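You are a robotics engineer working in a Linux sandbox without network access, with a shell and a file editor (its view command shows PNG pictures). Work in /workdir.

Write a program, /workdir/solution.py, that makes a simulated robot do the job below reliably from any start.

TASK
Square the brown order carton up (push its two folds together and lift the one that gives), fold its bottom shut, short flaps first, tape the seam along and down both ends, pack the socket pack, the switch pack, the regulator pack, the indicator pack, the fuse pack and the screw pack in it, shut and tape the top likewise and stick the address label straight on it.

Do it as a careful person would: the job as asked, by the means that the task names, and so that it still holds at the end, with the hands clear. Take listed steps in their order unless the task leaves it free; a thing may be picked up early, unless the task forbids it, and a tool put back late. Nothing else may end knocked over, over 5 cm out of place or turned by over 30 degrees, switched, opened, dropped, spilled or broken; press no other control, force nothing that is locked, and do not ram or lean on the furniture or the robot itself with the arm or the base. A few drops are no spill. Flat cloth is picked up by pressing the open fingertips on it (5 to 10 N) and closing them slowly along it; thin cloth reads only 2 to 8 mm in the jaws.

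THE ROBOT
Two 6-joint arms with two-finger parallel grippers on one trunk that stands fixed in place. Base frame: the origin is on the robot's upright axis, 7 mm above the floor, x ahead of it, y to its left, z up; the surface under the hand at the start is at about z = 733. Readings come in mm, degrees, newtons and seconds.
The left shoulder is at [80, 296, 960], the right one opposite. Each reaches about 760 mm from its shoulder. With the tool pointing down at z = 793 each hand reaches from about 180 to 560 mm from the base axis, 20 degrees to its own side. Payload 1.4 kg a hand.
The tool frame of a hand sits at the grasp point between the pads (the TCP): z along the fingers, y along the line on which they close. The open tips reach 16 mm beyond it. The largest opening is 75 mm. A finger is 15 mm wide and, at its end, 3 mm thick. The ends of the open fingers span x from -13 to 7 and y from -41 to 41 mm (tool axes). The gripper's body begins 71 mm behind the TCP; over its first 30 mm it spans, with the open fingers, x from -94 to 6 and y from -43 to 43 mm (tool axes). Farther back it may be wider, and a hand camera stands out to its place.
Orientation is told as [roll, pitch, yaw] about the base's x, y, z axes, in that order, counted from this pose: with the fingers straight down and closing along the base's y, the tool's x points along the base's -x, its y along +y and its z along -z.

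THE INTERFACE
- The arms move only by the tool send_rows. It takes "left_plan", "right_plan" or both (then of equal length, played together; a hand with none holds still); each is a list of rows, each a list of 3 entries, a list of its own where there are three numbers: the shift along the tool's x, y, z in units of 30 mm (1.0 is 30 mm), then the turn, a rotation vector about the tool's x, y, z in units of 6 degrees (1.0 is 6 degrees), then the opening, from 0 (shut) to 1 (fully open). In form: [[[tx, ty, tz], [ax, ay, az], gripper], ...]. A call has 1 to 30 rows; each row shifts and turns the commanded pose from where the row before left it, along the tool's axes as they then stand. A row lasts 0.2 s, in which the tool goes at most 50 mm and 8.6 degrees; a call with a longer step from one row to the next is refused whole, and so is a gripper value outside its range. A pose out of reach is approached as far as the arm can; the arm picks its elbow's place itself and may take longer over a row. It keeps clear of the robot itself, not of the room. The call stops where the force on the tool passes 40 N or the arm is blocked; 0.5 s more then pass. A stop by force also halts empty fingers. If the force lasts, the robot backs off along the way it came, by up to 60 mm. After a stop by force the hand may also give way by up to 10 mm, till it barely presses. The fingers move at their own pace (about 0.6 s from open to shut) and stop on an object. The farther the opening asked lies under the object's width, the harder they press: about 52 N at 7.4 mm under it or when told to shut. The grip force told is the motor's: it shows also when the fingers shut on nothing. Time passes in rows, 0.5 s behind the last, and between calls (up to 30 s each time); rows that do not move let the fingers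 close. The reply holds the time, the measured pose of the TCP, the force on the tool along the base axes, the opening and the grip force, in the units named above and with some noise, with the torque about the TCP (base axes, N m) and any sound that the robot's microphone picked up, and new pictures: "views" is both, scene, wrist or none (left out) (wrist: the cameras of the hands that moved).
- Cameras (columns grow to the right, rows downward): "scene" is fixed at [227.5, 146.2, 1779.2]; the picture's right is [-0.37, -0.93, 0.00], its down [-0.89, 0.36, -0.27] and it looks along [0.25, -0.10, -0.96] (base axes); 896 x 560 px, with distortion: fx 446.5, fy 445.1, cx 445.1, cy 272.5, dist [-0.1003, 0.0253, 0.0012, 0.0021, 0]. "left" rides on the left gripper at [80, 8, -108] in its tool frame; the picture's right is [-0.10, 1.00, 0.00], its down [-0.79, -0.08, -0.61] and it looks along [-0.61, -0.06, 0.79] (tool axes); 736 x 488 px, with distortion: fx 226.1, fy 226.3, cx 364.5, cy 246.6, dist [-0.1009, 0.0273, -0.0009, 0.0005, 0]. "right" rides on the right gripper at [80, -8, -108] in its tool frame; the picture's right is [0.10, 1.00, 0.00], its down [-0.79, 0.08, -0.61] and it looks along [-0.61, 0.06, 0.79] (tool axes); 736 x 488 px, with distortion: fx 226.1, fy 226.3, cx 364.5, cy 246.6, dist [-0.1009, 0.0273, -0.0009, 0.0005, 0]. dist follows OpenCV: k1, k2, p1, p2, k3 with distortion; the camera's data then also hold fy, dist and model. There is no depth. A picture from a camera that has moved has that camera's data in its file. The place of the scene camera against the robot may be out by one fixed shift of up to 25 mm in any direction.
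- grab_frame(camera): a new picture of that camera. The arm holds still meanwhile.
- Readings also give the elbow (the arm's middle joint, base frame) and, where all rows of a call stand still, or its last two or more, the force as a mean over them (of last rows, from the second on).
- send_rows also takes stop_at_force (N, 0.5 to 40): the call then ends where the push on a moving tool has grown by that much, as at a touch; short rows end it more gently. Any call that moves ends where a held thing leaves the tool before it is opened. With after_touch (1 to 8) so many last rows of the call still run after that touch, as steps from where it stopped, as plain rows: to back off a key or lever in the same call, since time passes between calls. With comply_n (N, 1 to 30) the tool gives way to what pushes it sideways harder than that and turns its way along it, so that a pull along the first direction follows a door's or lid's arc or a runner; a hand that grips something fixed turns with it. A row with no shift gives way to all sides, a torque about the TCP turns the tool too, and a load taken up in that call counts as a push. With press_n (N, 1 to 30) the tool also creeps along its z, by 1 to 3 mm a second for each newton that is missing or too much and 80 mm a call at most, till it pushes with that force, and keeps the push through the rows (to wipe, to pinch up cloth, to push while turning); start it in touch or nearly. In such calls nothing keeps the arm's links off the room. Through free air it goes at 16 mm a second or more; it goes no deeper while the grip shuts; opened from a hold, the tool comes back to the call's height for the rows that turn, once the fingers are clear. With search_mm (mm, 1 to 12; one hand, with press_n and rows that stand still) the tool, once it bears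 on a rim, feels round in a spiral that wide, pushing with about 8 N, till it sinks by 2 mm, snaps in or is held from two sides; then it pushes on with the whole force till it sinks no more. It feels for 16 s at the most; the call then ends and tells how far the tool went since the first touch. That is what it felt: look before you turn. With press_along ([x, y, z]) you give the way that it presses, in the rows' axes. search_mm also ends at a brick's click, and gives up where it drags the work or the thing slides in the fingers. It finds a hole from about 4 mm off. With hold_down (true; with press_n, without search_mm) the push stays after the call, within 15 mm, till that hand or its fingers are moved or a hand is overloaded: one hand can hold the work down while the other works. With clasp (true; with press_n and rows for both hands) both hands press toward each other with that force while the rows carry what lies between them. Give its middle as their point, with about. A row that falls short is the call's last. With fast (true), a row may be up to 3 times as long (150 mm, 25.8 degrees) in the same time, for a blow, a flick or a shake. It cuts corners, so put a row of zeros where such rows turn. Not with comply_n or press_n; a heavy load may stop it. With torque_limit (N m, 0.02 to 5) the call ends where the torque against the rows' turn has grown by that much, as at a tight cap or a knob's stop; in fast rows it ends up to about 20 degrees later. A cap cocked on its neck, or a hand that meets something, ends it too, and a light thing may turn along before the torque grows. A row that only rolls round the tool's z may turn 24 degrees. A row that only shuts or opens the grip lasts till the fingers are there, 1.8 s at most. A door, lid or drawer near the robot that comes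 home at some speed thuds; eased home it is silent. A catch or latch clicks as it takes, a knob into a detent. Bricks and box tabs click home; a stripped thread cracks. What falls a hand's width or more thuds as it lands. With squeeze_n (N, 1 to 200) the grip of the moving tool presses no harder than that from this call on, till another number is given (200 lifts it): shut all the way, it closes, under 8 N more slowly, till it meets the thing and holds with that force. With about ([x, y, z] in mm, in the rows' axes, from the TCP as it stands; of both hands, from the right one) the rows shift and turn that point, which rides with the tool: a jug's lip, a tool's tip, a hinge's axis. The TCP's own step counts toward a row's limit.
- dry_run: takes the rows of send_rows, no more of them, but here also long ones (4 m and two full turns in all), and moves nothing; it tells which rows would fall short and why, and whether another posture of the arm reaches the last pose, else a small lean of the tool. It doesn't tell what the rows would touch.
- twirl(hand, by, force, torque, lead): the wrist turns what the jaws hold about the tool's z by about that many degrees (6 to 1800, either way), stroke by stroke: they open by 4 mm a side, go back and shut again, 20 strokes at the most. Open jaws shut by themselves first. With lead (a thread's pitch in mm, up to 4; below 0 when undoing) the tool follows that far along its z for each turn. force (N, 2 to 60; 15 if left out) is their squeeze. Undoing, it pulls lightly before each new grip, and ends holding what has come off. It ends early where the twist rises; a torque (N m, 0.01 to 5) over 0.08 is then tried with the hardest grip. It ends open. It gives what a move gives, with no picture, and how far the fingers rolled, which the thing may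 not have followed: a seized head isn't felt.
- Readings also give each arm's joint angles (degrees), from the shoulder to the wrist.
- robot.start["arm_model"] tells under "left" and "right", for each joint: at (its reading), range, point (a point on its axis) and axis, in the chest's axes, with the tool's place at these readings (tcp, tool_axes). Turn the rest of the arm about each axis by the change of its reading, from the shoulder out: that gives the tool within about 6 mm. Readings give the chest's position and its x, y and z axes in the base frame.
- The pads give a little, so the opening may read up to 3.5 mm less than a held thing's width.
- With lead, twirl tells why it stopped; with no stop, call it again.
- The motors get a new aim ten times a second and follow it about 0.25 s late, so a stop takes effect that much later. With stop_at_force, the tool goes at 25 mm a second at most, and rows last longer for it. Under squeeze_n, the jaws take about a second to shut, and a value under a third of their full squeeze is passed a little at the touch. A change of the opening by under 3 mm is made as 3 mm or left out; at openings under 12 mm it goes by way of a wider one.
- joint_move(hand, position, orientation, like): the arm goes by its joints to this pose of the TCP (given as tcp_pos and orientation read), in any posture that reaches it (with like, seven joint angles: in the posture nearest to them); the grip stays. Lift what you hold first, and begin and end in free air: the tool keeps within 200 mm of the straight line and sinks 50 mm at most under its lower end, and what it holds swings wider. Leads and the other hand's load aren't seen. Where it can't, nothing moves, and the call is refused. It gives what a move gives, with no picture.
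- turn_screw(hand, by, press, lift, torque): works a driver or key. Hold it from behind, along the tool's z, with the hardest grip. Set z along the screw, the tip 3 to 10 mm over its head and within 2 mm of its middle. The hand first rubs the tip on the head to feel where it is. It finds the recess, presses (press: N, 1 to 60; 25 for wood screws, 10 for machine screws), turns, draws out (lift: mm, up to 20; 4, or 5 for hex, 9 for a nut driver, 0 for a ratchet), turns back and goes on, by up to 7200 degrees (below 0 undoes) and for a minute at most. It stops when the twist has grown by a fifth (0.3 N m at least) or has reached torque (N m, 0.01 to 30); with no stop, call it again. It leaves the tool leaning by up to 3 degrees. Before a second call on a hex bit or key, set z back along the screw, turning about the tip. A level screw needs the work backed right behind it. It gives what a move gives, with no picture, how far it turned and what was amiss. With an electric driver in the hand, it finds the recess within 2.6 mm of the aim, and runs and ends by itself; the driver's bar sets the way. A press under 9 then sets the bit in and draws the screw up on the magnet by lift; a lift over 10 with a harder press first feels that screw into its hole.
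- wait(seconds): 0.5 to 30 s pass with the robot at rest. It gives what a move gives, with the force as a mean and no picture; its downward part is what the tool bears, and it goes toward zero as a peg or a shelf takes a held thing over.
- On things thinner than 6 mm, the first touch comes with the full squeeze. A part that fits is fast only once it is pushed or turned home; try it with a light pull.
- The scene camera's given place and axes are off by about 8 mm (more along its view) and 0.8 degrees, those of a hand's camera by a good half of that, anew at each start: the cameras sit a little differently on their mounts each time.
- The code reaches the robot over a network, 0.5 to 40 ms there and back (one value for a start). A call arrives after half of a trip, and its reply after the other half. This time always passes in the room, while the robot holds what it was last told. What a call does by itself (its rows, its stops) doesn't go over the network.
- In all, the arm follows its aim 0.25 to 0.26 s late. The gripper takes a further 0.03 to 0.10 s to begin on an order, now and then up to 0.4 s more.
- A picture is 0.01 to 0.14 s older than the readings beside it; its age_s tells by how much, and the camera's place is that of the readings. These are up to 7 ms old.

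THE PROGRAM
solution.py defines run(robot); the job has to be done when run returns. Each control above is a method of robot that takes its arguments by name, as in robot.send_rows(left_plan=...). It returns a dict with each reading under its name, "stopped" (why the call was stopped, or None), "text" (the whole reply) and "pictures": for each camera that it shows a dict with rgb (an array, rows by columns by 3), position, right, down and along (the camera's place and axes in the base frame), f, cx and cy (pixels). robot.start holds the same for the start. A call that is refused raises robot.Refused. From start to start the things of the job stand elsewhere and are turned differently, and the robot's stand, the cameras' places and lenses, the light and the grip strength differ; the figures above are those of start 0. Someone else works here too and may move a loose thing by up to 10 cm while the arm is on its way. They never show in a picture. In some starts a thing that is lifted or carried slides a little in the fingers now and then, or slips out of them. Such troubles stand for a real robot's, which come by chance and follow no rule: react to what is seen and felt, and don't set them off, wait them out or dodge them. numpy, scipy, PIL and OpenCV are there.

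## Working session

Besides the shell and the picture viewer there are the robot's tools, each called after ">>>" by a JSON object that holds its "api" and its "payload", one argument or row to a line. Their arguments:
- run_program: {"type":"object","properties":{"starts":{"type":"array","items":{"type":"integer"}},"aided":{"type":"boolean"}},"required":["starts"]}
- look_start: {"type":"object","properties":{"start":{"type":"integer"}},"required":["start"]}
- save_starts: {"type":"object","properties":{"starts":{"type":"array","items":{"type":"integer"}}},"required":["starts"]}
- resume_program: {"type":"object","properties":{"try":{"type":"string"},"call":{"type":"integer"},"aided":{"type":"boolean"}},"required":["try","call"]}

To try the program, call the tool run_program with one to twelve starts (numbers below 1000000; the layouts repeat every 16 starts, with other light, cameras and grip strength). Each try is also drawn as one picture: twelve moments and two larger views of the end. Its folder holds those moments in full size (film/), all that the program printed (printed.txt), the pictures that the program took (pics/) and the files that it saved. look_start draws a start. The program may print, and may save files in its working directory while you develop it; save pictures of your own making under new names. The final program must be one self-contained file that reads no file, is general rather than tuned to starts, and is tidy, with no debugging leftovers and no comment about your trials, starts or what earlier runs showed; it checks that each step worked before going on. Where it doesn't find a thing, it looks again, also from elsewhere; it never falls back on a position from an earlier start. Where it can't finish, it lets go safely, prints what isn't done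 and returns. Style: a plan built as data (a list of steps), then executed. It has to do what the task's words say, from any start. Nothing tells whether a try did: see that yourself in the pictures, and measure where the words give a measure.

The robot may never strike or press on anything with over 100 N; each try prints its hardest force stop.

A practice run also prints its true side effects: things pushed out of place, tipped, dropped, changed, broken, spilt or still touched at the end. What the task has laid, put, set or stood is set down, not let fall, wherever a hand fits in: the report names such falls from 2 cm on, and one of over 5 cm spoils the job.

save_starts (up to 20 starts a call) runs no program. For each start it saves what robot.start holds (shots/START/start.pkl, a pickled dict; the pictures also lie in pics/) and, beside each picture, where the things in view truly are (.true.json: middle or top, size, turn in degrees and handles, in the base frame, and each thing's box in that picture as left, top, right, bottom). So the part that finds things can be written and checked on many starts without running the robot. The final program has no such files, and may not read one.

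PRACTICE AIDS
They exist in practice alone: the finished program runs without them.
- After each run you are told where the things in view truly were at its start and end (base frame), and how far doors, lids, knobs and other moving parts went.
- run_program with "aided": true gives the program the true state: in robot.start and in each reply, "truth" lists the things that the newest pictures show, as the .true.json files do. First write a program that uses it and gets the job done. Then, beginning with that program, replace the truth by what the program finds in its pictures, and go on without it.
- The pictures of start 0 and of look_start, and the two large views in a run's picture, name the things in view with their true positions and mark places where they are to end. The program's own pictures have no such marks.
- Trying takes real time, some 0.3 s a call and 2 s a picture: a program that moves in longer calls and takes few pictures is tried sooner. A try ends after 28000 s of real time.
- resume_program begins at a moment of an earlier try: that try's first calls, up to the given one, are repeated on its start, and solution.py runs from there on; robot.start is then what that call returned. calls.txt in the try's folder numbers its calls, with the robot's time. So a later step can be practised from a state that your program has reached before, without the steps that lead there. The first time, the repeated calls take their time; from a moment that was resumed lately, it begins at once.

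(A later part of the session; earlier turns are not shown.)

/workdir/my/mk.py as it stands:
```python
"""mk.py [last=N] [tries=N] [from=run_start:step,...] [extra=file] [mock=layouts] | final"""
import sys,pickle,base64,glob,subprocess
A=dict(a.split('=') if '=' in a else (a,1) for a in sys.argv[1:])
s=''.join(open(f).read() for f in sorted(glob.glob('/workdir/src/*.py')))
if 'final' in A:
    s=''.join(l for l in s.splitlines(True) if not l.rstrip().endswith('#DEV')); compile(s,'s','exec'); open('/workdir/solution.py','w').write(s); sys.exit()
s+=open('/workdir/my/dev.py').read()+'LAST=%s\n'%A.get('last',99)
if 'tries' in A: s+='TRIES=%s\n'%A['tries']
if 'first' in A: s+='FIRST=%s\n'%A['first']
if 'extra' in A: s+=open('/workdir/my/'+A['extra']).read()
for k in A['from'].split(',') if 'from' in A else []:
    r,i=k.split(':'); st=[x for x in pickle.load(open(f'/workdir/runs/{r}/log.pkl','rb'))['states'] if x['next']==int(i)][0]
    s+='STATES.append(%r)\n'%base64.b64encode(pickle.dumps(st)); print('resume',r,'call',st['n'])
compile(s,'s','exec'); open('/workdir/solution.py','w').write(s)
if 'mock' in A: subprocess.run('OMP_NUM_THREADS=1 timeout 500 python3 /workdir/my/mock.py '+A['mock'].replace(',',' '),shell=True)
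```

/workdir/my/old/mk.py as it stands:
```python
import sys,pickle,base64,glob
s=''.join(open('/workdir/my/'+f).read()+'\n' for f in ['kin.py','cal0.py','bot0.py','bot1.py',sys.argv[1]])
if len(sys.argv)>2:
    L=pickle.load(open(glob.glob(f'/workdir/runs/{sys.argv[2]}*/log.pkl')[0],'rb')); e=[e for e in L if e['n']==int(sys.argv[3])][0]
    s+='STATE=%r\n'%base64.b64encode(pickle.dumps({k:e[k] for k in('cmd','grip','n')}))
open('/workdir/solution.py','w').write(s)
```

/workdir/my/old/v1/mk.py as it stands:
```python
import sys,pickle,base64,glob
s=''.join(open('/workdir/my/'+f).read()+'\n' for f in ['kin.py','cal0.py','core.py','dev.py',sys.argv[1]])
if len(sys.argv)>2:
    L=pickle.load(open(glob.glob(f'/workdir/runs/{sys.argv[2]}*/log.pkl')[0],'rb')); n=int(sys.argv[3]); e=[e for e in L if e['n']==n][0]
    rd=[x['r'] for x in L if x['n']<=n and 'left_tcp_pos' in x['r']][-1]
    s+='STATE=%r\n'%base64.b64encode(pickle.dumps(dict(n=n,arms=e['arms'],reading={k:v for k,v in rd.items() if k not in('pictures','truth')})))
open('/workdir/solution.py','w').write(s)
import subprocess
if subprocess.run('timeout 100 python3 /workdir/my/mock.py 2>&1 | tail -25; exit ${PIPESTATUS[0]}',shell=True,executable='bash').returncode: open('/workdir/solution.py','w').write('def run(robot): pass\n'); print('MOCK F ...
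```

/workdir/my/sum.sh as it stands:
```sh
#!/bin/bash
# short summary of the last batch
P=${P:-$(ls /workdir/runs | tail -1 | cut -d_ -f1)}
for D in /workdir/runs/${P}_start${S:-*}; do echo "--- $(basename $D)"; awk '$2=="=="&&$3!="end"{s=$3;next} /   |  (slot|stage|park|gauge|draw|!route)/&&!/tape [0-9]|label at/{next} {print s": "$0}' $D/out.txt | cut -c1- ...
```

```bash
cd /workdir; cat my/ma.sh; for L in $(seq 0 15); do tail -1 /tmp/mock$L/out.txt; grep -c FAILED /tmp/mock$L/out.txt; done | tr '\n' ' '
```

```text
#!/bin/bash
# mock on all layouts, two at once
cd /workdir/my; python3 mk.py tries=3 "$@" || exit 1
export OMP_NUM_THREADS=1 N=60
timeout 560 python3 mock.py 0 1 2 3 4 5 6 7 > /tmp/ma0.txt 2>&1 & timeout 560 python3 mock.py 8 9 10 11 12 13 14 15 > /tmp/ma1.txt 2>&1; wait
cat /tmp/ma0.txt /tmp/ma1.txt | grep -vE "slot|park |draw |l20|l5-c|l6-c|l8-c|l9-c|r4-c|r5-c|took|down |stage|route right -[1-5] |== end" | tr '\n' ' ' | sed 's/--- layout/\n/g; s/  */ /g' | cut -c1-${W:-330}
575 == end t1241 real 26 0 589 == end t1286 real 27 0 557 == end t1223 real 28 0 553 == end t1201 real 25 0 547 == end t1207 real 28 0 572 == end t1258 real 26 0 553 == end t1207 real 25 0 548 == end t1212 real 25 0 552 == end t1211 real 25 0 564 == end t1221 real 27 0 573 == end t1243 real 30 0 560 == end t1233 real 29 0 558 == end t1229 real 25 0 539 == end t1186 real 28 0 577 == end t1264 real 27 0 536 == end t1187 real 29 0 
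```

>>> {"api": "run_program", "payload": {
  "starts": [140,141,142,143,144,145,146,147,148,149,150,151],
  "aided": true
}}

```text
start 140: the program ran to its end; ended at 1425 s after 595 calls; force stops 0; side effects: none; picture: runs/097_start140/film.png
truly, at the start (base frame, mm): brown order carton middle [356.0, 48.0, 746.0], turned -82.0 degrees; socket pack middle [352.0, 236.0, 766.0], turned 82.0 degrees; brown order carton inside top [310.0, 41.0, 823.0], turned -82.0 degrees; switch pack middle [345.0, 477.0, 766.0], turned -52.0 degrees; regulator pack middle [481.0, 269.0, 765.0], turned -144.0 degrees; indicator pack middle [505.0, 407.0, 758.0], turned 131.0 degrees; fuse pack middle [632.0, 131.0, 760.0], turned -121.0 degrees; screw pack middle [595.0, 282.0, 759.0], turned 53.0 degrees; address label middle [628.0, -435.0, 819.0], turned -87.0 degrees; brown order carton front bottom flap middle [266.0, 35.0, 746.0], turned to 0.0 degrees (shut 90.0, open 0.0); brown order carton left bottom flap middle [265.0, 71.0, 753.0], turned to 0.0 degrees (shut 90.0, open 0.0); brown order carton back bottom flap middle [286.0, -113.0, 755.0], turned to 0.0 degrees (shut 90.0, open 0.0); brown order carton left wall middle [352.0, 83.0, 753.0], turned to 2.0 degrees (shut 90.0, open 0.0); brown order carton back wall middle [377.0, -101.0, 755.0], turned to 178.0 degrees (shut 90.0, open 0.0); brown order carton left top flap middle [438.0, 95.0, 753.0], turned to 0.0 degrees (shut 90.0, open 0.0); brown order carton front top flap middle [447.0, 60.0, 746.0], turned to 0.0 degrees (shut 90.0, open 0.0)
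truly, at the end (base frame, mm): brown order carton middle [484.0, -3.0, 799.0], turned -97.0 degrees; address label middle [436.0, 5.0, 854.0], turned -7.0 degrees; red tape gun middle [493.0, -252.0, 773.0], turned -4.0 degrees; brown order carton left top flap middle [419.0, 77.0, 847.0], turned to 92.1 degrees (shut 90.0, open 0.0); brown order carton right top flap middle [397.0, -69.0, 848.0], turned to 90.7 degrees (shut 90.0, open 0.0); brown order carton right wall middle [393.0, -107.0, 799.0], turned to 87.4 degrees (shut 90.0, open 0.0); brown order carton left wall middle [422.0, 115.0, 799.0], turned to 87.4 degrees (shut 90.0, open 0.0); label feeder middle [653.0, -433.0, 782.0], turned -87.0 degrees; brown order carton back top flap middle [369.0, 5.0, 852.0], turned to 90.2 degrees (shut 90.0, open 0.0); brown order carton front top flap middle [446.0, 2.0, 852.0], turned to 90.3 degrees (shut 90.0, open 0.0); brown order carton back wall middle [331.0, 10.0, 799.0], turned to 92.6 degrees (shut 90.0, open 0.0)
truly, parts that move: brown order carton front bottom flap turns from 90 (shut) to 0 (open) degrees: 0 at the start, 0 to 90.4 on the way, 90.2 at the end; brown order carton left bottom flap turns from 90 (shut) to 0 (open) degrees: 0 at the start, 0 to 153.9 on the way, 89.7 at the end; brown order carton back bottom flap turns from 90 (shut) to 0 (open) degrees: 0 at the start, 0 to 90.4 on the way, 90 at the end; brown order carton left wall turns from 90 (shut) to 0 (open) degrees: 2 at the start, 2 to 135 on the way, 87.4 at the end; brown order carton back wall turns from 90 (shut) to 0 (open) degrees: 178 at the start, 45 to 178 on the way, 92.6 at the end; brown order carton left top flap turns from 90 (shut) to 0 (open) degrees: 0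 at the start, -1.5 to 152.1 on the way, 92.1 at the end; brown order carton front top flap turns from 90 (shut) to 0 (open) degrees: 0 at the start, 0 to 90.4 on the way, 90.3 at the end; brown order carton back top flap turns from 90 (shut) to 0 (open) degrees: 0 at the start, 0 to 90.3 on the way, 90.2 at the end

start 141: the program ran to its end; ended at 1327 s after 549 calls; force stops 0; side effects: none; picture: runs/097_start141/film.png
truly, at the start (base frame, mm): brown order carton middle [488.0, 120.0, 746.0], turned -68.0 degrees; socket pack middle [436.0, 344.0, 766.0], turned -138.0 degrees; brown order carton inside top [445.0, 102.0, 823.0], turned -68.0 degrees; switch pack middle [364.0, 438.0, 766.0], turned -46.0 degrees; regulator pack middle [443.0, 534.0, 765.0], turned 169.0 degrees; indicator pack middle [466.0, 441.0, 758.0], turned -59.0 degrees; fuse pack middle [709.0, 97.0, 760.0], turned 106.0 degrees; screw pack middle [559.0, 454.0, 759.0], turned 176.0 degrees; address label middle [536.0, -347.0, 819.0], turned -81.0 degrees; brown order carton front bottom flap middle [404.0, 86.0, 746.0], turned to 0.0 degrees (shut 90.0, open 0.0); brown order carton left bottom flap middle [394.0, 120.0, 752.0], turned to 0.0 degrees (shut 90.0, open 0.0); brown order carton back bottom flap middle [459.0, -53.0, 755.0], turned to 0.0 degrees (shut 90.0, open 0.0); brown order carton left wall middle [475.0, 152.0, 752.0], turned to 2.0 degrees (shut 90.0, open 0.0); brown order carton left top flap middle [557.0, 185.0, 752.0], turned to 0.0 degrees (shut 90.0, open 0.0); brown order carton back wall middle [544.0, -20.0, 755.0], turned to 178.0 degrees (shut 90.0, open 0.0); brown order carton front top flap middle [573.0, 154.0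, 746.0], turned to 0.0 degrees (shut 90.0, open 0.0)
truly, at the end (base frame, mm): brown order carton middle [505.0, 30.0, 799.0], turned -88.0 degrees; address label middle [460.0, 29.0, 854.0], turned 1.0 degrees; label feeder middle [561.0, -343.0, 782.0], turned -81.0 degrees; brown order carton left top flap middle [427.0, 98.0, 848.0], turned to 90.0 degrees (shut 90.0, open 0.0); brown order carton left wall middle [424.0, 136.0, 799.0], turned to 87.4 degrees (shut 90.0, open 0.0); brown order carton right top flap middle [429.0, -50.0, 847.0], turned to 92.1 degrees (shut 90.0, open 0.0); brown order carton right wall middle [432.0, -88.0, 799.0], turned to 87.4 degrees (shut 90.0, open 0.0); red tape gun middle [564.0, -180.0, 773.0], turned 3.0 degrees; brown order carton front top flap middle [466.0, 29.0, 852.0], turned to 90.3 degrees (shut 90.0, open 0.0); brown order carton back top flap middle [390.0, 19.0, 852.0], turned to 90.2 degrees (shut 90.0, open 0.0); brown order carton back wall middle [351.0, 18.0, 799.0], turned to 92.6 degrees (shut 90.0, open 0.0)
truly, parts that move: brown order carton front bottom flap turns from 90 (shut) to 0 (open) degrees: 0 at the start, 0 to 90.4 on the way, 90 at the end; brown order carton left bottom flap turns from 90 (shut) to 0 (open) degrees: 0 at the start, 0 to 151.6 on the way, 89.7 at the end; brown order carton back bottom flap turns from 90 (shut) to 0 (open) degrees: 0 at the start, 0 to 90.3 on the way, 90 at the end; brown order carton left wall turns from 90 (shut) to 0 (open) degrees: 2 at the start, 2 to 135 on the way, 87.4 at the end; brown order carton left top flap turns from 90 (shut) to 0 (open) degrees: 0 at the start, -0.4 to 148 on the way, 90 at the end; brown order carton back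 wall turns from 90 (shut) to 0 (open) degrees: 178 at the start, 45 to 178 on the way, 92.6 at the end; brown order carton front top flap turns from 90 (shut) to 0 (open) degrees: 0 at the start, 0 to 90.3 on the way, 90.3 at the end; brown order carton right bottom flap turns from 90 (shut) to 0 (open) degrees: -0 at the start, -0 to 149.8 on the way, 89.7 at the end

start 142: the program ran to its end; ended at 1452 s after 604 calls; force stops 0; side effects: none; picture: runs/097_start142/film.png
truly, at the start (base frame, mm): brown order carton middle [449.0, 106.0, 746.0], turned -86.0 degrees; socket pack middle [414.0, 280.0, 766.0], turned -98.0 degrees; brown order carton inside top [402.0, 102.0, 822.0], turned -86.0 degrees; switch pack middle [490.0, 369.0, 766.0], turned -117.0 degrees; regulator pack middle [628.0, 290.0, 765.0], turned -155.0 degrees; indicator pack middle [432.0, 571.0, 758.0], turned -173.0 degrees; fuse pack middle [601.0, 383.0, 760.0], turned -119.0 degrees; screw pack middle [749.0, 438.0, 759.0], turned 49.0 degrees; address label middle [509.0, -388.0, 819.0], turned -107.0 degrees; brown order carton back bottom flap middle [369.0, -50.0, 755.0], turned to 0.0 degrees (shut 90.0, open 0.0); brown order carton front bottom flap middle [358.0, 99.0, 746.0], turned to 0.0 degrees (shut 90.0, open 0.0); brown order carton left bottom flap middle [359.0, 134.0, 752.0], turned to 0.0 degrees (shut 90.0, open 0.0); brown order carton back wall middle [460.0, -44.0, 755.0], turned to 178.0 degrees (shut 90.0, open 0.0); brown order carton left wall middle [447.0, 141.0, 752.0], turned to 2.0 degrees (shut 90.0, open 0.0); brown order carton left top flap middle [534.0, 147.0, 752.0], turned to 0.0 degrees (shut 90.0, open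 0.0); brown order carton back top flap middle [551.0, -37.0, 755.0], turned to 0.0 degrees (shut 90.0, open 0.0)
truly, at the end (base frame, mm): brown order carton middle [505.0, 5.0, 799.0], turned -92.0 degrees; address label middle [452.0, 7.0, 854.0], turned -1.0 degrees; label feeder middle [534.0, -395.0, 781.0], turned -107.0 degrees; brown order carton left top flap middle [432.0, 78.0, 847.0], turned to 91.5 degrees (shut 90.0, open 0.0); brown order carton left wall middle [431.0, 116.0, 799.0], turned to 87.4 degrees (shut 90.0, open 0.0); brown order carton right top flap middle [424.0, -70.0, 847.0], turned to 92.0 degrees (shut 90.0, open 0.0); brown order carton right wall middle [424.0, -108.0, 799.0], turned to 87.4 degrees (shut 90.0, open 0.0); red tape gun middle [571.0, -208.0, 773.0], turned 1.0 degrees; brown order carton back top flap middle [389.0, 2.0, 852.0], turned to 90.2 degrees (shut 90.0, open 0.0); brown order carton front top flap middle [466.0, 6.0, 852.0], turned to 90.3 degrees (shut 90.0, open 0.0); brown order carton back wall middle [351.0, 3.0, 799.0], turned to 92.6 degrees (shut 90.0, open 0.0)
truly, parts that move: brown order carton back bottom flap turns from 90 (shut) to 0 (open) degrees: 0 at the start, 0 to 90.4 on the way, 90 at the end; brown order carton front bottom flap turns from 90 (shut) to 0 (open) degrees: 0 at the start, 0 to 90.3 on the way, 90 at the end; brown order carton left bottom flap turns from 90 (shut) to 0 (open) degrees: 0 at the start, 0 to 150.3 on the way, 89.7 at the end; brown order carton back wall turns from 90 (shut) to 0 (open) degrees: 178 at the start, 45 to 178 on the way, 92.6 at the end; brown order carton left wall turns from 90 (shut) to 0 (open) degrees: 2 at the start, 2 to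 135 on the way, 87.4 at the end; brown order carton left top flap turns from 90 (shut) to 0 (open) degrees: 0 at the start, -0.2 to 151.2 on the way, 91.5 at the end; brown order carton back top flap turns from 90 (shut) to 0 (open) degrees: 0 at the start, -0.1 to 90.4 on the way, 90.2 at the end; brown order carton front top flap turns from 90 (shut) to 0 (open) degrees: 0 at the start, -0.7 to 90.4 on the way, 90.3 at the end

start 143: the program ran to its end; ended at 1284 s after 531 calls; force stops 0; side effects: none; picture: runs/097_start143/film.png
truly, at the start (base frame, mm): brown order carton middle [382.0, 189.0, 744.0], turned -46.0 degrees; socket pack middle [372.0, 440.0, 764.0], turned -16.0 degrees; brown order carton inside top [348.0, 156.0, 821.0], turned -46.0 degrees; switch pack middle [262.0, 466.0, 764.0], turned 74.0 degrees; regulator pack middle [414.0, 578.0, 763.0], turned -13.0 degrees; indicator pack middle [479.0, 477.0, 756.0], turned 143.0 degrees; fuse pack middle [529.0, 336.0, 758.0], turned 17.0 degrees; screw pack middle [584.0, 464.0, 757.0], turned 50.0 degrees; address label middle [469.0, -323.0, 817.0], turned -95.0 degrees; brown order carton front bottom flap middle [317.0, 125.0, 744.0], turned to 0.0 degrees (shut 90.0, open 0.0); brown order carton left bottom flap middle [295.0, 153.0, 750.0], turned to 0.0 degrees (shut 90.0, open 0.0); brown order carton left top flap middle [420.0, 275.0, 750.0], turned to 0.0 degrees (shut 90.0, open 0.0); brown order carton back bottom flap middle [421.0, 18.0, 753.0], turned to 0.0 degrees (shut 90.0, open 0.0); brown order carton left wall middle [357.0, 214.0, 750.0], turned to 2.0 degrees (shut 90.0, open 0.0); brown order carton front top flap middle [447.0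, 253.0, 744.0], turned to 0.0 degrees (shut 90.0, open 0.0); brown order carton back wall middle [487.0, 82.0, 753.0], turned to 178.0 degrees (shut 90.0, open 0.0)
truly, at the end (base frame, mm): brown order carton middle [493.0, 112.0, 797.0], turned -97.0 degrees; address label middle [443.0, 123.0, 852.0], turned -8.0 degrees; brown order carton left top flap middle [426.0, 191.0, 845.0], turned to 91.6 degrees (shut 90.0, open 0.0); brown order carton left wall middle [428.0, 229.0, 797.0], turned to 87.4 degrees (shut 90.0, open 0.0); label feeder middle [495.0, -325.0, 780.0], turned -95.0 degrees; brown order carton back top flap middle [377.0, 119.0, 850.0], turned to 90.2 degrees (shut 90.0, open 0.0); brown order carton front top flap middle [455.0, 116.0, 850.0], turned to 90.2 degrees (shut 90.0, open 0.0); brown order carton back wall middle [339.0, 123.0, 797.0], turned to 92.6 degrees (shut 90.0, open 0.0); brown order carton right top flap middle [406.0, 44.0, 845.0], turned to 92.3 degrees (shut 90.0, open 0.0); red tape gun middle [540.0, -97.0, 771.0], turned 16.0 degrees; brown order carton right wall middle [403.0, 6.0, 797.0], turned to 87.4 degrees (shut 90.0, open 0.0)
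truly, parts that move: brown order carton front bottom flap turns from 90 (shut) to 0 (open) degrees: 0 at the start, 0 to 90.4 on the way, 90 at the end; brown order carton left bottom flap turns from 90 (shut) to 0 (open) degrees: 0 at the start, 0 to 150.6 on the way, 89.7 at the end; brown order carton left top flap turns from 90 (shut) to 0 (open) degrees: 0 at the start, -1.2 to 151.1 on the way, 91.6 at the end; brown order carton back bottom flap turns from 90 (shut) to 0 (open) degrees: 0 at the start, 0 to 90.4 on the way, 90 at the end; brown order carton left wall turns from 90 (shut) to 0 (open) degrees: 2 at the start, 2 to 135 on the way, 87.4 at the end; brown order carton front top flap turns from 90 (shut) to 0 (open) degrees: 0 at the start, 0 to 90.4 on the way, 90.2 at the end; brown order carton back wall turns from 90 (shut) to 0 (open) degrees: 178 at the start, 45 to 178 on the way, 92.6 at the end; brown order carton back top flap turns from 90 (shut) to 0 (open) degrees: 0 at the start, 0 to 90.4 on the way, 90.2 at the end

start 144: the program ran to its end; ended at 1399 s after 589 calls; force stops 0; side effects: none; picture: runs/097_start144/film.png
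truly, at the start (base frame, mm): brown order carton middle [371.0, 14.0, 735.0], turned -99.0 degrees; socket pack middle [683.0, 281.0, 755.0], turned 1.0 degrees; brown order carton inside top [325.0, 21.0, 811.0], turned -99.0 degrees; switch pack middle [332.0, 279.0, 755.0], turned -162.0 degrees; regulator pack middle [335.0, 189.0, 754.0], turned -93.0 degrees; indicator pack middle [407.0, 377.0, 747.0], turned -108.0 degrees; fuse pack middle [540.0, 165.0, 749.0], turned 12.0 degrees; screw pack middle [500.0, 303.0, 748.0], turned -99.0 degrees; address label middle [388.0, -503.0, 808.0], turned -93.0 degrees; brown order carton back wall middle [348.0, -134.0, 744.0], turned to 178.0 degrees (shut 90.0, open 0.0); brown order carton back bottom flap middle [258.0, -120.0, 744.0], turned to 0.0 degrees (shut 90.0, open 0.0); brown order carton front bottom flap middle [281.0, 28.0, 735.0], turned to 0.0 degrees (shut 90.0, open 0.0); brown order carton back top flap middle [438.0, -149.0, 744.0], turned to 0.0 degrees (shut 90.0, open 0.0); brown order carton left bottom flap middle [290.0, 62.0, 741.0], turned to 0.0 degrees (shut 90.0, open 0.0); brown order carton left wall middle [376.0, 48.0, 741.0], turned to 2.0 degrees (shut 90.0, open 0.0); brown order carton front top flap middle [461.0, -1.0, 735.0], turned to 0.0 degrees (shut 90.0, open 0.0)
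truly, at the end (base frame, mm): brown order carton middle [503.0, 2.0, 788.0], turned -90.0 degrees; address label middle [452.0, 5.0, 843.0], turned 2.0 degrees; red tape gun middle [439.0, -311.0, 762.0], turned -18.0 degrees; label feeder middle [414.0, -505.0, 770.0], turned -93.0 degrees; brown order carton left top flap middle [427.0, 72.0, 837.0], turned to 90.8 degrees (shut 90.0, open 0.0); brown order carton left wall middle [425.0, 110.0, 788.0], turned to 87.4 degrees (shut 90.0, open 0.0); brown order carton right top flap middle [425.0, -76.0, 835.0], turned to 92.7 degrees (shut 90.0, open 0.0); brown order carton right wall middle [427.0, -114.0, 788.0], turned to 87.4 degrees (shut 90.0, open 0.0); brown order carton front top flap middle [465.0, 2.0, 841.0], turned to 90.3 degrees (shut 90.0, open 0.0); brown order carton back top flap middle [387.0, -6.0, 841.0], turned to 90.3 degrees (shut 90.0, open 0.0)
truly, parts that move: brown order carton back wall turns from 90 (shut) to 0 (open) degrees: 178 at the start, 45 to 178 on the way, 92.6 at the end; brown order carton back bottom flap turns from 90 (shut) to 0 (open) degrees: 0 at the start, 0 to 90.4 on the way, 90 at the end; brown order carton front bottom flap turns from 90 (shut) to 0 (open) degrees: 0 at the start, 0 to 90.4 on the way, 90 at the end; brown order carton back top flap turns from 90 (shut) to 0 (open) degrees: 0 at the start, 0 to 90.4 on the way, 90.3 at the end; brown order carton left bottom flap turns from 90 (shut) to 0 (open) degrees: 0 at the start, 0 to 151.6 on the way, 89.7 at the end; brown order carton left wall turns from 90 (shut) to 0 (open) degrees: 2 at the start, 2 to 135 on the way, 87.4 at the end; brown order carton front top flap turns from 90 (shut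) to 0 (open) degrees: 0 at the start, 0 to 90.4 on the way, 90.3 at the end; brown order carton left top flap turns from 90 (shut) to 0 (open) degrees: 0 at the start, -0.8 to 150 on the way, 90.8 at the end

start 145: the program ran to its end; ended at 621 s after 270 calls; force stops 0; side effects: do carton back is still touched; do carton front bottom is still touched; picture: runs/097_start145/film.png
truly, at the start (base frame, mm): brown order carton middle [482.0, 87.0, 745.0], turned -107.0 degrees; socket pack middle [334.0, 183.0, 765.0], turned -130.0 degrees; brown order carton inside top [437.0, 101.0, 822.0], turned -107.0 degrees; switch pack middle [494.0, 296.0, 765.0], turned -165.0 degrees; regulator pack middle [672.0, 69.0, 764.0], turned 118.0 degrees; indicator pack middle [610.0, 266.0, 757.0], turned -176.0 degrees; fuse pack middle [698.0, 334.0, 759.0], turned 173.0 degrees; screw pack middle [688.0, -26.0, 758.0], turned -125.0 degrees; address label middle [605.0, -518.0, 818.0], turned -98.0 degrees; brown order carton back bottom flap middle [350.0, -29.0, 754.0], turned to 0.0 degrees (shut 90.0, open 0.0); brown order carton right bottom flap middle [344.0, -64.0, 747.0], turned to -0.0 degrees (shut 90.0, open 0.0); brown order carton left bottom flap middle [408.0, 146.0, 751.0], turned to 0.0 degrees (shut 90.0, open 0.0); brown order carton back wall middle [438.0, -56.0, 754.0], turned to 178.0 degrees (shut 90.0, open 0.0); brown order carton front bottom flap middle [394.0, 114.0, 745.0], turned to 0.0 degrees (shut 90.0, open 0.0); brown order carton left wall middle [492.0, 121.0, 751.0], turned to 2.0 degrees (shut 90.0, open 0.0); brown order carton back top flap middle [525.0, -83.0, 754.0], turned to 0.0 degrees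 (shut 90.0, open 0.0)
truly, at the end (base frame, mm): brown order carton middle [383.0, -119.0, 871.0], turned -32.0 degrees; socket pack middle [525.0, 474.0, 765.0], turned 111.0 degrees; switch pack middle [557.0, 347.0, 765.0], turned -166.0 degrees; regulator pack middle [357.0, 487.0, 764.0], turned -147.0 degrees; indicator pack middle [423.0, 541.0, 757.0], turned 124.0 degrees; fuse pack middle [449.0, 426.0, 759.0], turned -162.0 degrees; screw pack middle [360.0, 397.0, 758.0], turned -73.0 degrees; address label middle [605.0, -518.0, 818.0], turned -98.0 degrees; brown order carton back wall middle [470.0, 7.0, 872.0], turned to 92.5 degrees (shut 90.0, open 0.0); brown order carton front bottom flap middle [403.0, -88.0, 927.0], turned to 86.0 degrees (shut 90.0, open 0.0); brown order carton back bottom flap middle [462.0, -6.0, 960.0], turned to 22.5 degrees (shut 90.0, open 0.0); brown order carton right bottom flap middle [490.0, -94.0, 920.0], turned to 91.5 degrees (shut 90.0, open 0.0); brown order carton left bottom flap middle [363.0, -19.0, 919.0], turned to 92.1 degrees (shut 90.0, open 0.0); brown order carton back top flap middle [471.0, 9.0, 781.0], turned to -2.4 degrees (shut 90.0, open 0.0); brown order carton left wall middle [332.0, 3.0, 872.0], turned to 87.5 degrees (shut 90.0, open 0.0); brown order carton right wall middle [521.0, -116.0, 872.0], turned to 87.5 degrees (shut 90.0, open 0.0)
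truly, parts that move: brown order carton back bottom flap turns from 90 (shut) to 0 (open) degrees: 0 at the start, 0 to 47.1 on the way, 22.5 at the end; brown order carton right bottom flap turns from 90 (shut) to 0 (open) degrees: -0 at the start, -0 to 151.2 on the way, 91.5 at the end; brown order carton left bottom flap turns from 90 (shut) to 0 (open) degrees: 0 at the start, 0 to 152 on the way, 92.1 at the end; brown order carton back wall turns from 90 (shut) to 0 (open) degrees: 178 at the start, 45 to 178 on the way, 92.5 at the end; brown order carton front bottom flap turns from 90 (shut) to 0 (open) degrees: 0 at the start, 0 to 90.4 on the way, 86 at the end; brown order carton left wall turns from 90 (shut) to 0 (open) degrees: 2 at the start, 2 to 135 on the way, 87.5 at the end; brown order carton back top flap turns from 90 (shut) to 0 (open) degrees: 0 at the start, -2.4 to 0.4 on the way, -2.4 at the end; brown order carton right wall turns from 90 (shut) to 0 (open) degrees: 2 at the start, 2 to 91.5 on the way, 87.5 at the end

start 146: the program ran to its end; ended at 1321 s after 555 calls; force stops 0; side effects: none; picture: runs/097_start146/film.png
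truly, at the start (base frame, mm): brown order carton middle [424.0, 123.0, 752.0], turned -97.0 degrees; socket pack middle [487.0, 476.0, 772.0], turned 13.0 degrees; brown order carton inside top [378.0, 129.0, 828.0], turned -97.0 degrees; switch pack middle [324.0, 330.0, 772.0], turned -52.0 degrees; regulator pack middle [586.0, 477.0, 771.0], turned 158.0 degrees; indicator pack middle [660.0, 334.0, 764.0], turned 102.0 degrees; fuse pack middle [452.0, 341.0, 766.0], turned -84.0 degrees; screw pack middle [613.0, 162.0, 765.0], turned -1.0 degrees; address label middle [439.0, -387.0, 825.0], turned -97.0 degrees; brown order carton back bottom flap middle [316.0, -15.0, 761.0], turned to 0.0 degrees (shut 90.0, open 0.0); brown order carton right bottom flap middle [316.0, -50.0, 754.0], turned to -0.0 degrees (shut 90.0, open 0.0); brown order carton back wall middle [407.0, -26.0, 761.0], turned to 178.0 degrees (shut 90.0, open 0.0); brown order carton front bottom flap middle [334.0, 134.0, 752.0], turned to 0.0 degrees (shut 90.0, open 0.0); brown order carton left bottom flap middle [342.0, 168.0, 758.0], turned to 0.0 degrees (shut 90.0, open 0.0); brown order carton back top flap middle [497.0, -37.0, 761.0], turned to 0.0 degrees (shut 90.0, open 0.0); brown order carton left wall middle [429.0, 158.0, 758.0], turned to 2.0 degrees (shut 90.0, open 0.0)
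truly, at the end (base frame, mm): brown order carton middle [490.0, -4.0, 805.0], turned -96.0 degrees; address label middle [439.0, -1.0, 860.0], turned -5.0 degrees; label feeder middle [465.0, -390.0, 787.0], turned -97.0 degrees; red tape gun middle [387.0, -231.0, 779.0], turned -7.0 degrees; brown order carton left top flap middle [422.0, 74.0, 854.0], turned to 90.1 degrees (shut 90.0, open 0.0); brown order carton left wall middle [425.0, 112.0, 805.0], turned to 87.4 degrees (shut 90.0, open 0.0); brown order carton right top flap middle [404.0, -72.0, 853.0], turned to 91.4 degrees (shut 90.0, open 0.0); brown order carton right wall middle [401.0, -110.0, 805.0], turned to 87.4 degrees (shut 90.0, open 0.0); brown order carton back top flap middle [374.0, 2.0, 858.0], turned to 90.2 degrees (shut 90.0, open 0.0); brown order carton front top flap middle [452.0, 0.0, 858.0], turned to 90.1 degrees (shut 90.0, open 0.0); brown order carton back wall middle [336.0, 6.0, 805.0], turned to 92.6 degrees (shut 90.0, open 0.0)
truly, parts that move: brown order carton back bottom flap turns from 90 (shut) to 0 (open) degrees: 0 at the start, 0 to 90.4 on the way, 90 at the end; brown order carton right bottom flap turns from 90 (shut) to 0 (open) degrees: -0 at the start, -0 to 152.8 on the way, 89.7 at the end; brown order carton back wall turns from 90 (shut) to 0 (open) degrees: 178 at the start, 45 to 178 on the way, 92.6 at the end; brown order carton front bottom flap turns from 90 (shut) to 0 (open) degrees: 0 at the start, 0 to 90.4 on the way, 90 at the end; brown order carton left bottom flap turns from 90 (shut) to 0 (open) degrees: 0 at the start, 0 to 150.8 on the way, 89.7 at the end; brown order carton back top flap turns from 90 (shut) to 0 (open) degrees: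 0 at the start, 0 to 90.4 on the way, 90.2 at the end; brown order carton left wall turns from 90 (shut) to 0 (open) degrees: 2 at the start, 2 to 135 on the way, 87.4 at the end; brown order carton left top flap turns from 90 (shut) to 0 (open) degrees: 0 at the start, -1.5 to 148.9 on the way, 90.1 at the end

start 147: the program ran to its end; ended at 1358 s after 566 calls; force stops 0; side effects: none; picture: runs/097_start147/film.png
truly, at the start (base frame, mm): brown order carton middle [412.0, 3.0, 742.0], turned -114.0 degrees; socket pack middle [319.0, 279.0, 762.0], turned 144.0 degrees; brown order carton inside top [369.0, 22.0, 818.0], turned -114.0 degrees; switch pack middle [273.0, 141.0, 762.0], turned 161.0 degrees; regulator pack middle [410.0, 268.0, 761.0], turned -109.0 degrees; indicator pack middle [453.0, 406.0, 754.0], turned -92.0 degrees; fuse pack middle [268.0, 378.0, 756.0], turned 94.0 degrees; screw pack middle [555.0, 176.0, 755.0], turned -34.0 degrees; address label middle [388.0, -479.0, 815.0], turned -94.0 degrees; brown order carton back bottom flap middle [268.0, -97.0, 751.0], turned to 0.0 degrees (shut 90.0, open 0.0); brown order carton back wall middle [351.0, -134.0, 751.0], turned to 178.0 degrees (shut 90.0, open 0.0); brown order carton front bottom flap middle [329.0, 40.0, 742.0], turned to 0.0 degrees (shut 90.0, open 0.0); brown order carton left bottom flap middle [346.0, 70.0, 748.0], turned to 0.0 degrees (shut 90.0, open 0.0); brown order carton left wall middle [426.0, 35.0, 748.0], turned to 2.0 degrees (shut 90.0, open 0.0); brown order carton back top flap middle [435.0, -171.0, 751.0], turned to 0.0 degrees (shut 90.0, open 0.0); brown order carton front top flap middle [496.0, -34.0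, 742.0], turned to 0.0 degrees (shut 90.0, open 0.0)
truly, at the end (base frame, mm): brown order carton middle [490.0, -7.0, 795.0], turned -98.0 degrees; address label middle [441.0, 1.0, 850.0], turned -8.0 degrees; label feeder middle [414.0, -481.0, 777.0], turned -94.0 degrees; red tape gun middle [498.0, -341.0, 769.0], turned -1.0 degrees; brown order carton right top flap middle [402.0, -73.0, 843.0], turned to 90.9 degrees (shut 90.0, open 0.0); brown order carton left top flap middle [425.0, 72.0, 844.0], turned to 90.0 degrees (shut 90.0, open 0.0); brown order carton right wall middle [399.0, -111.0, 795.0], turned to 87.4 degrees (shut 90.0, open 0.0); brown order carton left wall middle [428.0, 110.0, 795.0], turned to 87.4 degrees (shut 90.0, open 0.0); brown order carton front top flap middle [452.0, -2.0, 848.0], turned to 90.3 degrees (shut 90.0, open 0.0); brown order carton back top flap middle [375.0, 1.0, 848.0], turned to 90.2 degrees (shut 90.0, open 0.0); brown order carton back wall middle [337.0, 6.0, 795.0], turned to 92.6 degrees (shut 90.0, open 0.0)
truly, parts that move: brown order carton back bottom flap turns from 90 (shut) to 0 (open) degrees: 0 at the start, 0 to 90.3 on the way, 90 at the end; brown order carton back wall turns from 90 (shut) to 0 (open) degrees: 178 at the start, 45 to 178 on the way, 92.6 at the end; brown order carton front bottom flap turns from 90 (shut) to 0 (open) degrees: 0 at the start, 0 to 90.4 on the way, 90 at the end; brown order carton left bottom flap turns from 90 (shut) to 0 (open) degrees: 0 at the start, 0 to 153.4 on the way, 89.7 at the end; brown order carton left wall turns from 90 (shut) to 0 (open) degrees: 2 at the start, 2 to 135 on the way, 87.4 at the end; brown order carton back top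 flap turns from 90 (shut) to 0 (open) degrees: 0 at the start, 0 to 90.3 on the way, 90.2 at the end; brown order carton front top flap turns from 90 (shut) to 0 (open) degrees: 0 at the start, 0 to 90.3 on the way, 90.3 at the end; brown order carton left top flap turns from 90 (shut) to 0 (open) degrees: 0 at the start, -1.5 to 148.6 on the way, 90 at the end

start 148: the program ran to its end; ended at 277 s after 120 calls; force stops 0; side effects: none; picture: runs/097_start148/film.png
truly, at the start (base frame, mm): socket pack middle [414.0, 599.0, 770.0], turned -114.0 degrees; brown order carton inside top [517.0, 253.0, 827.0], turned -163.0 degrees; switch pack middle [410.0, 461.0, 770.0], turned -144.0 degrees; regulator pack middle [407.0, 361.0, 769.0], turned -30.0 degrees; indicator pack middle [584.0, 443.0, 762.0], turned -123.0 degrees; fuse pack middle [288.0, 394.0, 764.0], turned 74.0 degrees; screw pack middle [615.0, 565.0, 763.0], turned 155.0 degrees; address label middle [543.0, -354.0, 823.0], turned -100.0 degrees; brown order carton right top flap middle [378.0, 71.0, 753.0], turned to -0.0 degrees (shut 90.0, open 0.0); brown order carton back top flap middle [413.0, 77.0, 759.0], turned to 0.0 degrees (shut 90.0, open 0.0); brown order carton right wall middle [353.0, 155.0, 753.0], turned to 2.0 degrees (shut 90.0, open 0.0); brown order carton right bottom flap middle [328.0, 239.0, 753.0], turned to -0.0 degrees (shut 90.0, open 0.0); brown order carton back bottom flap middle [360.0, 253.0, 759.0], turned to 0.0 degrees (shut 90.0, open 0.0); brown order carton back wall middle [386.0, 165.0, 759.0], turned to 178.0 degrees (shut 90.0, open 0.0); red tape gun middle [517.0, -149.0, 777.0], turned 3.0 degrees; brown order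 carton front bottom flap middle [504.0, 295.0, 750.0], turned to 0.0 degrees (shut 90.0, open 0.0)
truly, at the end (base frame, mm): socket pack middle [443.0, 614.0, 770.0], turned 129.0 degrees; brown order carton inside top [378.0, 97.0, 827.0], turned -92.0 degrees; switch pack middle [410.0, 461.0, 770.0], turned -144.0 degrees; regulator pack middle [515.0, 531.0, 769.0], turned 27.0 degrees; indicator pack middle [584.0, 443.0, 762.0], turned -123.0 degrees; fuse pack middle [288.0, 394.0, 764.0], turned 74.0 degrees; screw pack middle [615.0, 565.0, 763.0], turned 155.0 degrees; address label middle [543.0, -354.0, 823.0], turned -100.0 degrees; brown order carton front bottom flap middle [333.0, 98.0, 750.0], turned to 0.0 degrees (shut 90.0, open 0.0); brown order carton left bottom flap middle [338.0, 133.0, 756.0], turned to 0.0 degrees (shut 90.0, open 0.0); brown order carton back bottom flap middle [329.0, -52.0, 759.0], turned to 0.0 degrees (shut 90.0, open 0.0); brown order carton left wall middle [426.0, 131.0, 756.0], turned to 2.0 degrees (shut 90.0, open 0.0); brown order carton back wall middle [420.0, -54.0, 759.0], turned to 178.0 degrees (shut 90.0, open 0.0); carton leaflet middle [802.0, 168.0, 881.0], turned -79.0 degrees; brown order carton left top flap middle [513.0, 128.0, 756.0], turned to 0.0 degrees (shut 90.0, open 0.0); brown order carton front top flap middle [516.0, 93.0, 750.0], turned to 0.0 degrees (shut 90.0, open 0.0)
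truly, parts that move: brown order carton right top flap turns from 90 (shut) to 0 (open) degrees: -0 at the start, -0 to -0 on the way, -0 at the end; brown order carton back top flap turns from 90 (shut) to 0 (open) degrees: 0 at the start, 0 to 0 on the way, 0 at the end; brown order carton right wall turns from 90 (shut) to 0 (open) degrees: 2 at the start, 2 to 2 on the way, 2 at the end; brown order carton right bottom flap turns from 90 (shut) to 0 (open) degrees: -0 at the start, -0 to -0 on the way, -0 at the end; brown order carton back bottom flap turns from 90 (shut) to 0 (open) degrees: 0 at the start, 0 to 0 on the way, 0 at the end; brown order carton back wall turns from 90 (shut) to 0 (open) degrees: 178 at the start, 178 to 178 on the way, 178 at the end; brown order carton front bottom flap turns from 90 (shut) to 0 (open) degrees: 0 at the start, 0 to 0 on the way, 0 at the end; brown order carton left bottom flap turns from 90 (shut) to 0 (open) degrees: 0 at the start, 0 to 0 on the way, 0 at the end

start 149: the program ran to its end; ended at 1431 s after 595 calls; force stops 1, the hardest at 40 N; side effects: none; picture: runs/097_start149/film.png
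truly, at the start (base frame, mm): brown order carton middle [426.0, 162.0, 750.0], turned -88.0 degrees; socket pack middle [473.0, 557.0, 770.0], turned 34.0 degrees; brown order carton inside top [379.0, 161.0, 826.0], turned -88.0 degrees; switch pack middle [337.0, 404.0, 770.0], turned -160.0 degrees; regulator pack middle [625.0, 460.0, 769.0], turned 81.0 degrees; indicator pack middle [448.0, 366.0, 762.0], turned -151.0 degrees; fuse pack middle [607.0, 355.0, 764.0], turned 84.0 degrees; screw pack middle [641.0, 280.0, 763.0], turned 57.0 degrees; address label middle [515.0, -336.0, 823.0], turned -105.0 degrees; brown order carton back bottom flap middle [339.0, 10.0, 759.0], turned to 0.0 degrees (shut 90.0, open 0.0); brown order carton right bottom flap middle [344.0, -25.0, 752.0], turned to -0.0 degrees (shut 90.0, open 0.0); brown order carton front bottom flap middle [335.0, 160.0, 750.0], turned to 0.0 degrees (shut 90.0, open 0.0); brown order carton back wall middle [430.0, 13.0, 759.0], turned to 178.0 degrees (shut 90.0, open 0.0); brown order carton right wall middle [431.0, -23.0, 752.0], turned to 2.0 degrees (shut 90.0, open 0.0); brown order carton left bottom flap middle [338.0, 195.0, 756.0], turned to 0.0 degrees (shut 90.0, open 0.0); brown order carton left wall middle [425.0, 198.0, 756.0], turned to 2.0 degrees (shut 90.0, open 0.0)
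truly, at the end (base frame, mm): brown order carton middle [483.0, 43.0, 803.0], turned -92.0 degrees; address label middle [433.0, 47.0, 858.0], turned -2.0 degrees; brown order carton left top flap middle [410.0, 116.0, 852.0], turned to 89.9 degrees (shut 90.0, open 0.0); label feeder middle [540.0, -343.0, 785.0], turned -105.0 degrees; brown order carton left wall middle [409.0, 154.0, 803.0], turned to 87.4 degrees (shut 90.0, open 0.0); brown order carton front top flap middle [444.0, 44.0, 856.0], turned to 90.0 degrees (shut 90.0, open 0.0); brown order carton back top flap middle [367.0, 40.0, 856.0], turned to 90.3 degrees (shut 90.0, open 0.0); brown order carton right wall middle [402.0, -70.0, 803.0], turned to 87.4 degrees (shut 90.0, open 0.0); brown order carton right top flap middle [402.0, -32.0, 850.0], turned to 93.4 degrees (shut 90.0, open 0.0); brown order carton back wall middle [329.0, 41.0, 803.0], turned to 92.6 degrees (shut 90.0, open 0.0); red tape gun middle [602.0, -119.0, 777.0], turned 16.0 degrees
truly, parts that move: brown order carton back bottom flap turns from 90 (shut) to 0 (open) degrees: 0 at the start, 0 to 90.4 on the way, 90 at the end; brown order carton right bottom flap turns from 90 (shut) to 0 (open) degrees: -0 at the start, -0 to 153.4 on the way, 89.7 at the end; brown order carton front bottom flap turns from 90 (shut) to 0 (open) degrees: 0 at the start, 0 to 90.4 on the way, 90.1 at the end; brown order carton back wall turns from 90 (shut) to 0 (open) degrees: 178 at the start, 45 to 178 on the way, 92.6 at the end; brown order carton right wall turns from 90 (shut) to 0 (open) degrees: 2 at the start, 2 to 135 on the way, 87.4 at the end; brown order carton left bottom flap turns from 90 (shut) to 0 (open)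 degrees: 0 at the start, 0 to 150.9 on the way, 89.7 at the end; brown order carton left wall turns from 90 (shut) to 0 (open) degrees: 2 at the start, 2 to 135 on the way, 87.4 at the end; brown order carton left top flap turns from 90 (shut) to 0 (open) degrees: 0 at the start, -1.4 to 147.4 on the way, 89.9 at the end

start 150: the program ran to its end; ended at 1313 s after 550 calls; force stops 0; side effects: none; picture: runs/097_start150/film.png
truly, at the start (base frame, mm): brown order carton middle [427.0, 55.0, 744.0], turned -86.0 degrees; socket pack middle [499.0, 358.0, 765.0], turned -110.0 degrees; brown order carton inside top [380.0, 51.0, 821.0], turned -86.0 degrees; switch pack middle [389.0, 435.0, 765.0], turned -139.0 degrees; regulator pack middle [399.0, 272.0, 764.0], turned 33.0 degrees; indicator pack middle [494.0, 244.0, 757.0], turned -35.0 degrees; fuse pack middle [601.0, 265.0, 759.0], turned 12.0 degrees; screw pack middle [277.0, 410.0, 758.0], turned -1.0 degrees; address label middle [443.0, -443.0, 818.0], turned -88.0 degrees; brown order carton front bottom flap middle [336.0, 48.0, 744.0], turned to 0.0 degrees (shut 90.0, open 0.0); brown order carton left bottom flap middle [338.0, 84.0, 751.0], turned to 0.0 degrees (shut 90.0, open 0.0); brown order carton back bottom flap middle [346.0, -101.0, 753.0], turned to 0.0 degrees (shut 90.0, open 0.0); brown order carton right bottom flap middle [353.0, -136.0, 747.0], turned to -0.0 degrees (shut 90.0, open 0.0); brown order carton left wall middle [425.0, 90.0, 751.0], turned to 2.0 degrees (shut 90.0, open 0.0); brown order carton back wall middle [437.0, -95.0, 753.0], turned to 178.0 degrees (shut 90.0, open 0.0); brown order carton left top flap middle [512.0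, 96.0, 751.0], turned to 0.0 degrees (shut 90.0, open 0.0)
truly, at the end (base frame, mm): brown order carton middle [485.0, 4.0, 797.0], turned -95.0 degrees; address label middle [436.0, 10.0, 853.0], turned -5.0 degrees; label feeder middle [469.0, -442.0, 780.0], turned -88.0 degrees; red tape gun middle [414.0, -269.0, 772.0], turned 2.0 degrees; brown order carton left top flap middle [416.0, 80.0, 846.0], turned to 91.1 degrees (shut 90.0, open 0.0); brown order carton left wall middle [418.0, 118.0, 798.0], turned to 87.4 degrees (shut 90.0, open 0.0); brown order carton right top flap middle [401.0, -66.0, 847.0], turned to 90.1 degrees (shut 90.0, open 0.0); brown order carton right wall middle [399.0, -104.0, 798.0], turned to 87.4 degrees (shut 90.0, open 0.0); brown order carton back top flap middle [370.0, 7.0, 851.0], turned to 90.2 degrees (shut 90.0, open 0.0); brown order carton front top flap middle [447.0, 7.0, 850.0], turned to 90.3 degrees (shut 90.0, open 0.0); brown order carton back wall middle [332.0, 10.0, 798.0], turned to 92.6 degrees (shut 90.0, open 0.0)
truly, parts that move: brown order carton front bottom flap turns from 90 (shut) to 0 (open) degrees: 0 at the start, 0 to 90.4 on the way, 90 at the end; brown order carton left bottom flap turns from 90 (shut) to 0 (open) degrees: 0 at the start, 0 to 151.5 on the way, 89.7 at the end; brown order carton back bottom flap turns from 90 (shut) to 0 (open) degrees: 0 at the start, 0 to 90.4 on the way, 90 at the end; brown order carton right bottom flap turns from 90 (shut) to 0 (open) degrees: -0 at the start, -0 to 151.9 on the way, 89.7 at the end; brown order carton left wall turns from 90 (shut) to 0 (open) degrees: 2 at the start, 2 to 135 on the way, 87.4 at the end; brown order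 carton back wall turns from 90 (shut) to 0 (open) degrees: 178 at the start, 45 to 178 on the way, 92.6 at the end; brown order carton left top flap turns from 90 (shut) to 0 (open) degrees: 0 at the start, -1.1 to 150.3 on the way, 91.1 at the end; brown order carton right top flap turns from 90 (shut) to 0 (open) degrees: -0 at the start, -0 to 148.6 on the way, 90.1 at the end

start 151: the program ran to its end; ended at 1348 s after 547 calls; force stops 0; side effects: none; picture: runs/097_start151/film.png
truly, at the start (base frame, mm): brown order carton middle [314.0, 146.0, 734.0], turned -55.0 degrees; socket pack middle [158.0, 512.0, 754.0], turned -73.0 degrees; brown order carton inside top [276.0, 119.0, 811.0], turned -55.0 degrees; switch pack middle [406.0, 405.0, 754.0], turned -135.0 degrees; regulator pack middle [310.0, 585.0, 753.0], turned 178.0 degrees; indicator pack middle [225.0, 329.0, 746.0], turned -134.0 degrees; fuse pack middle [532.0, 191.0, 748.0], turned 92.0 degrees; screw pack middle [502.0, 482.0, 747.0], turned 4.0 degrees; address label middle [589.0, -313.0, 808.0], turned -112.0 degrees; brown order carton back bottom flap middle [327.0, -29.0, 743.0], turned to 0.0 degrees (shut 90.0, open 0.0); brown order carton front bottom flap middle [240.0, 93.0, 734.0], turned to 0.0 degrees (shut 90.0, open 0.0); brown order carton left bottom flap middle [222.0, 124.0, 741.0], turned to 0.0 degrees (shut 90.0, open 0.0); brown order carton back wall middle [401.0, 24.0, 743.0], turned to 178.0 degrees (shut 90.0, open 0.0); brown order carton left wall middle [294.0, 175.0, 741.0], turned to 2.0 degrees (shut 90.0, open 0.0); brown order carton back top flap middle [475.0, 77.0, 743.0], turned to 0.0 degrees (shut 90.0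, open 0.0); brown order carton front top flap middle [389.0, 199.0, 734.0], turned to 0.0 degrees (shut 90.0, open 0.0)
truly, at the end (base frame, mm): brown order carton middle [486.0, 112.0, 787.0], turned -97.0 degrees; address label middle [435.0, 125.0, 842.0], turned -6.0 degrees; brown order carton left top flap middle [420.0, 191.0, 836.0], turned to 91.1 degrees (shut 90.0, open 0.0); brown order carton left wall middle [423.0, 229.0, 787.0], turned to 87.4 degrees (shut 90.0, open 0.0); brown order carton back top flap middle [371.0, 120.0, 840.0], turned to 90.2 degrees (shut 90.0, open 0.0); brown order carton front top flap middle [448.0, 117.0, 840.0], turned to 90.3 degrees (shut 90.0, open 0.0); brown order carton back wall middle [333.0, 124.0, 787.0], turned to 92.6 degrees (shut 90.0, open 0.0); label feeder middle [613.0, -323.0, 770.0], turned -112.0 degrees; brown order carton right top flap middle [399.0, 45.0, 836.0], turned to 90.3 degrees (shut 90.0, open 0.0); red tape gun middle [490.0, -114.0, 761.0], turned 7.0 degrees; carton leaflet middle [727.0, 180.0, 865.0], turned -82.0 degrees; brown order carton right wall middle [396.0, 7.0, 787.0], turned to 87.4 degrees (shut 90.0, open 0.0)
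truly, parts that move: brown order carton back bottom flap turns from 90 (shut) to 0 (open) degrees: 0 at the start, 0 to 90.4 on the way, 90 at the end; brown order carton front bottom flap turns from 90 (shut) to 0 (open) degrees: 0 at the start, 0 to 90.3 on the way, 90 at the end; brown order carton left bottom flap turns from 90 (shut) to 0 (open) degrees: 0 at the start, 0 to 149.8 on the way, 89.7 at the end; brown order carton back wall turns from 90 (shut) to 0 (open) degrees: 178 at the start, 45 to 178 on the way, 92.6 at the end; brown order carton left wall turns from 90 (shut) to 0 (open) degrees: 2 at the start, 2 to 135 on the way, 87.4 at the end; brown order carton back top flap turns from 90 (shut) to 0 (open) degrees: 0 at the start, 0 to 90.4 on the way, 90.2 at the end; brown order carton front top flap turns from 90 (shut) to 0 (open) degrees: 0 at the start, 0 to 90.3 on the way, 90.3 at the end; brown order carton left top flap turns from 90 (shut) to 0 (open) degrees: 0 at the start, -1.5 to 150.3 on the way, 91.1 at the end
```

```bash
cd /workdir; N=40 bash my/sum.sh | grep -v "label at\|tape 1[789] [45] True\|== end" | cut -c1-150
```

```text
--- 097_start140
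17: 319 pack the regulator pack: the regulator pack lies elsewhere now
--- 097_start141
2: 45 move the packs aside: stopped in row 5 (left hand): the held thing left the tool; the commanded pose is now the measured one
--- 097_start142
2: 44 move the packs aside: the socket pack lies elsewhere now
--- 097_start143
--- 097_start144
2: 85 move the packs aside: stopped in row 5 (left hand): the held thing left the tool; the commanded pose is now the measured one
--- 097_start145
2: 55 move the packs aside: the switch pack lies elsewhere now
10: 211 fold the long bottom flaps: a flap does not give
10: 242 fold the long bottom flaps: a finger slid off its flap
10: 270 fold the long bottom flaps: a finger slid off its flap
10: 270 FAILED
--- 097_start146
4: 71 bring the packs within reach: the regulator pack lies elsewhere now
--- 097_start147
2: 54 move the packs aside: the switch pack lies elsewhere now
--- 097_start148
4: 82 bring the packs within reach: the left hand is held up
4: 99 bring the packs within reach: the left hand is held up
4: 120 bring the packs within reach: the left hand is held up
4: 120 FAILED
--- 097_start149
15: 285 pack the socket pack: stopped in row 16 (right hand): the force on the tool passed its limit at 40 N (the readings are fro
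18: 358 pack the indicator pack: stopped in row 12 (left hand): the held thing left the tool; the commanded pose is now the measur
--- 097_start150
--- 097_start151
```

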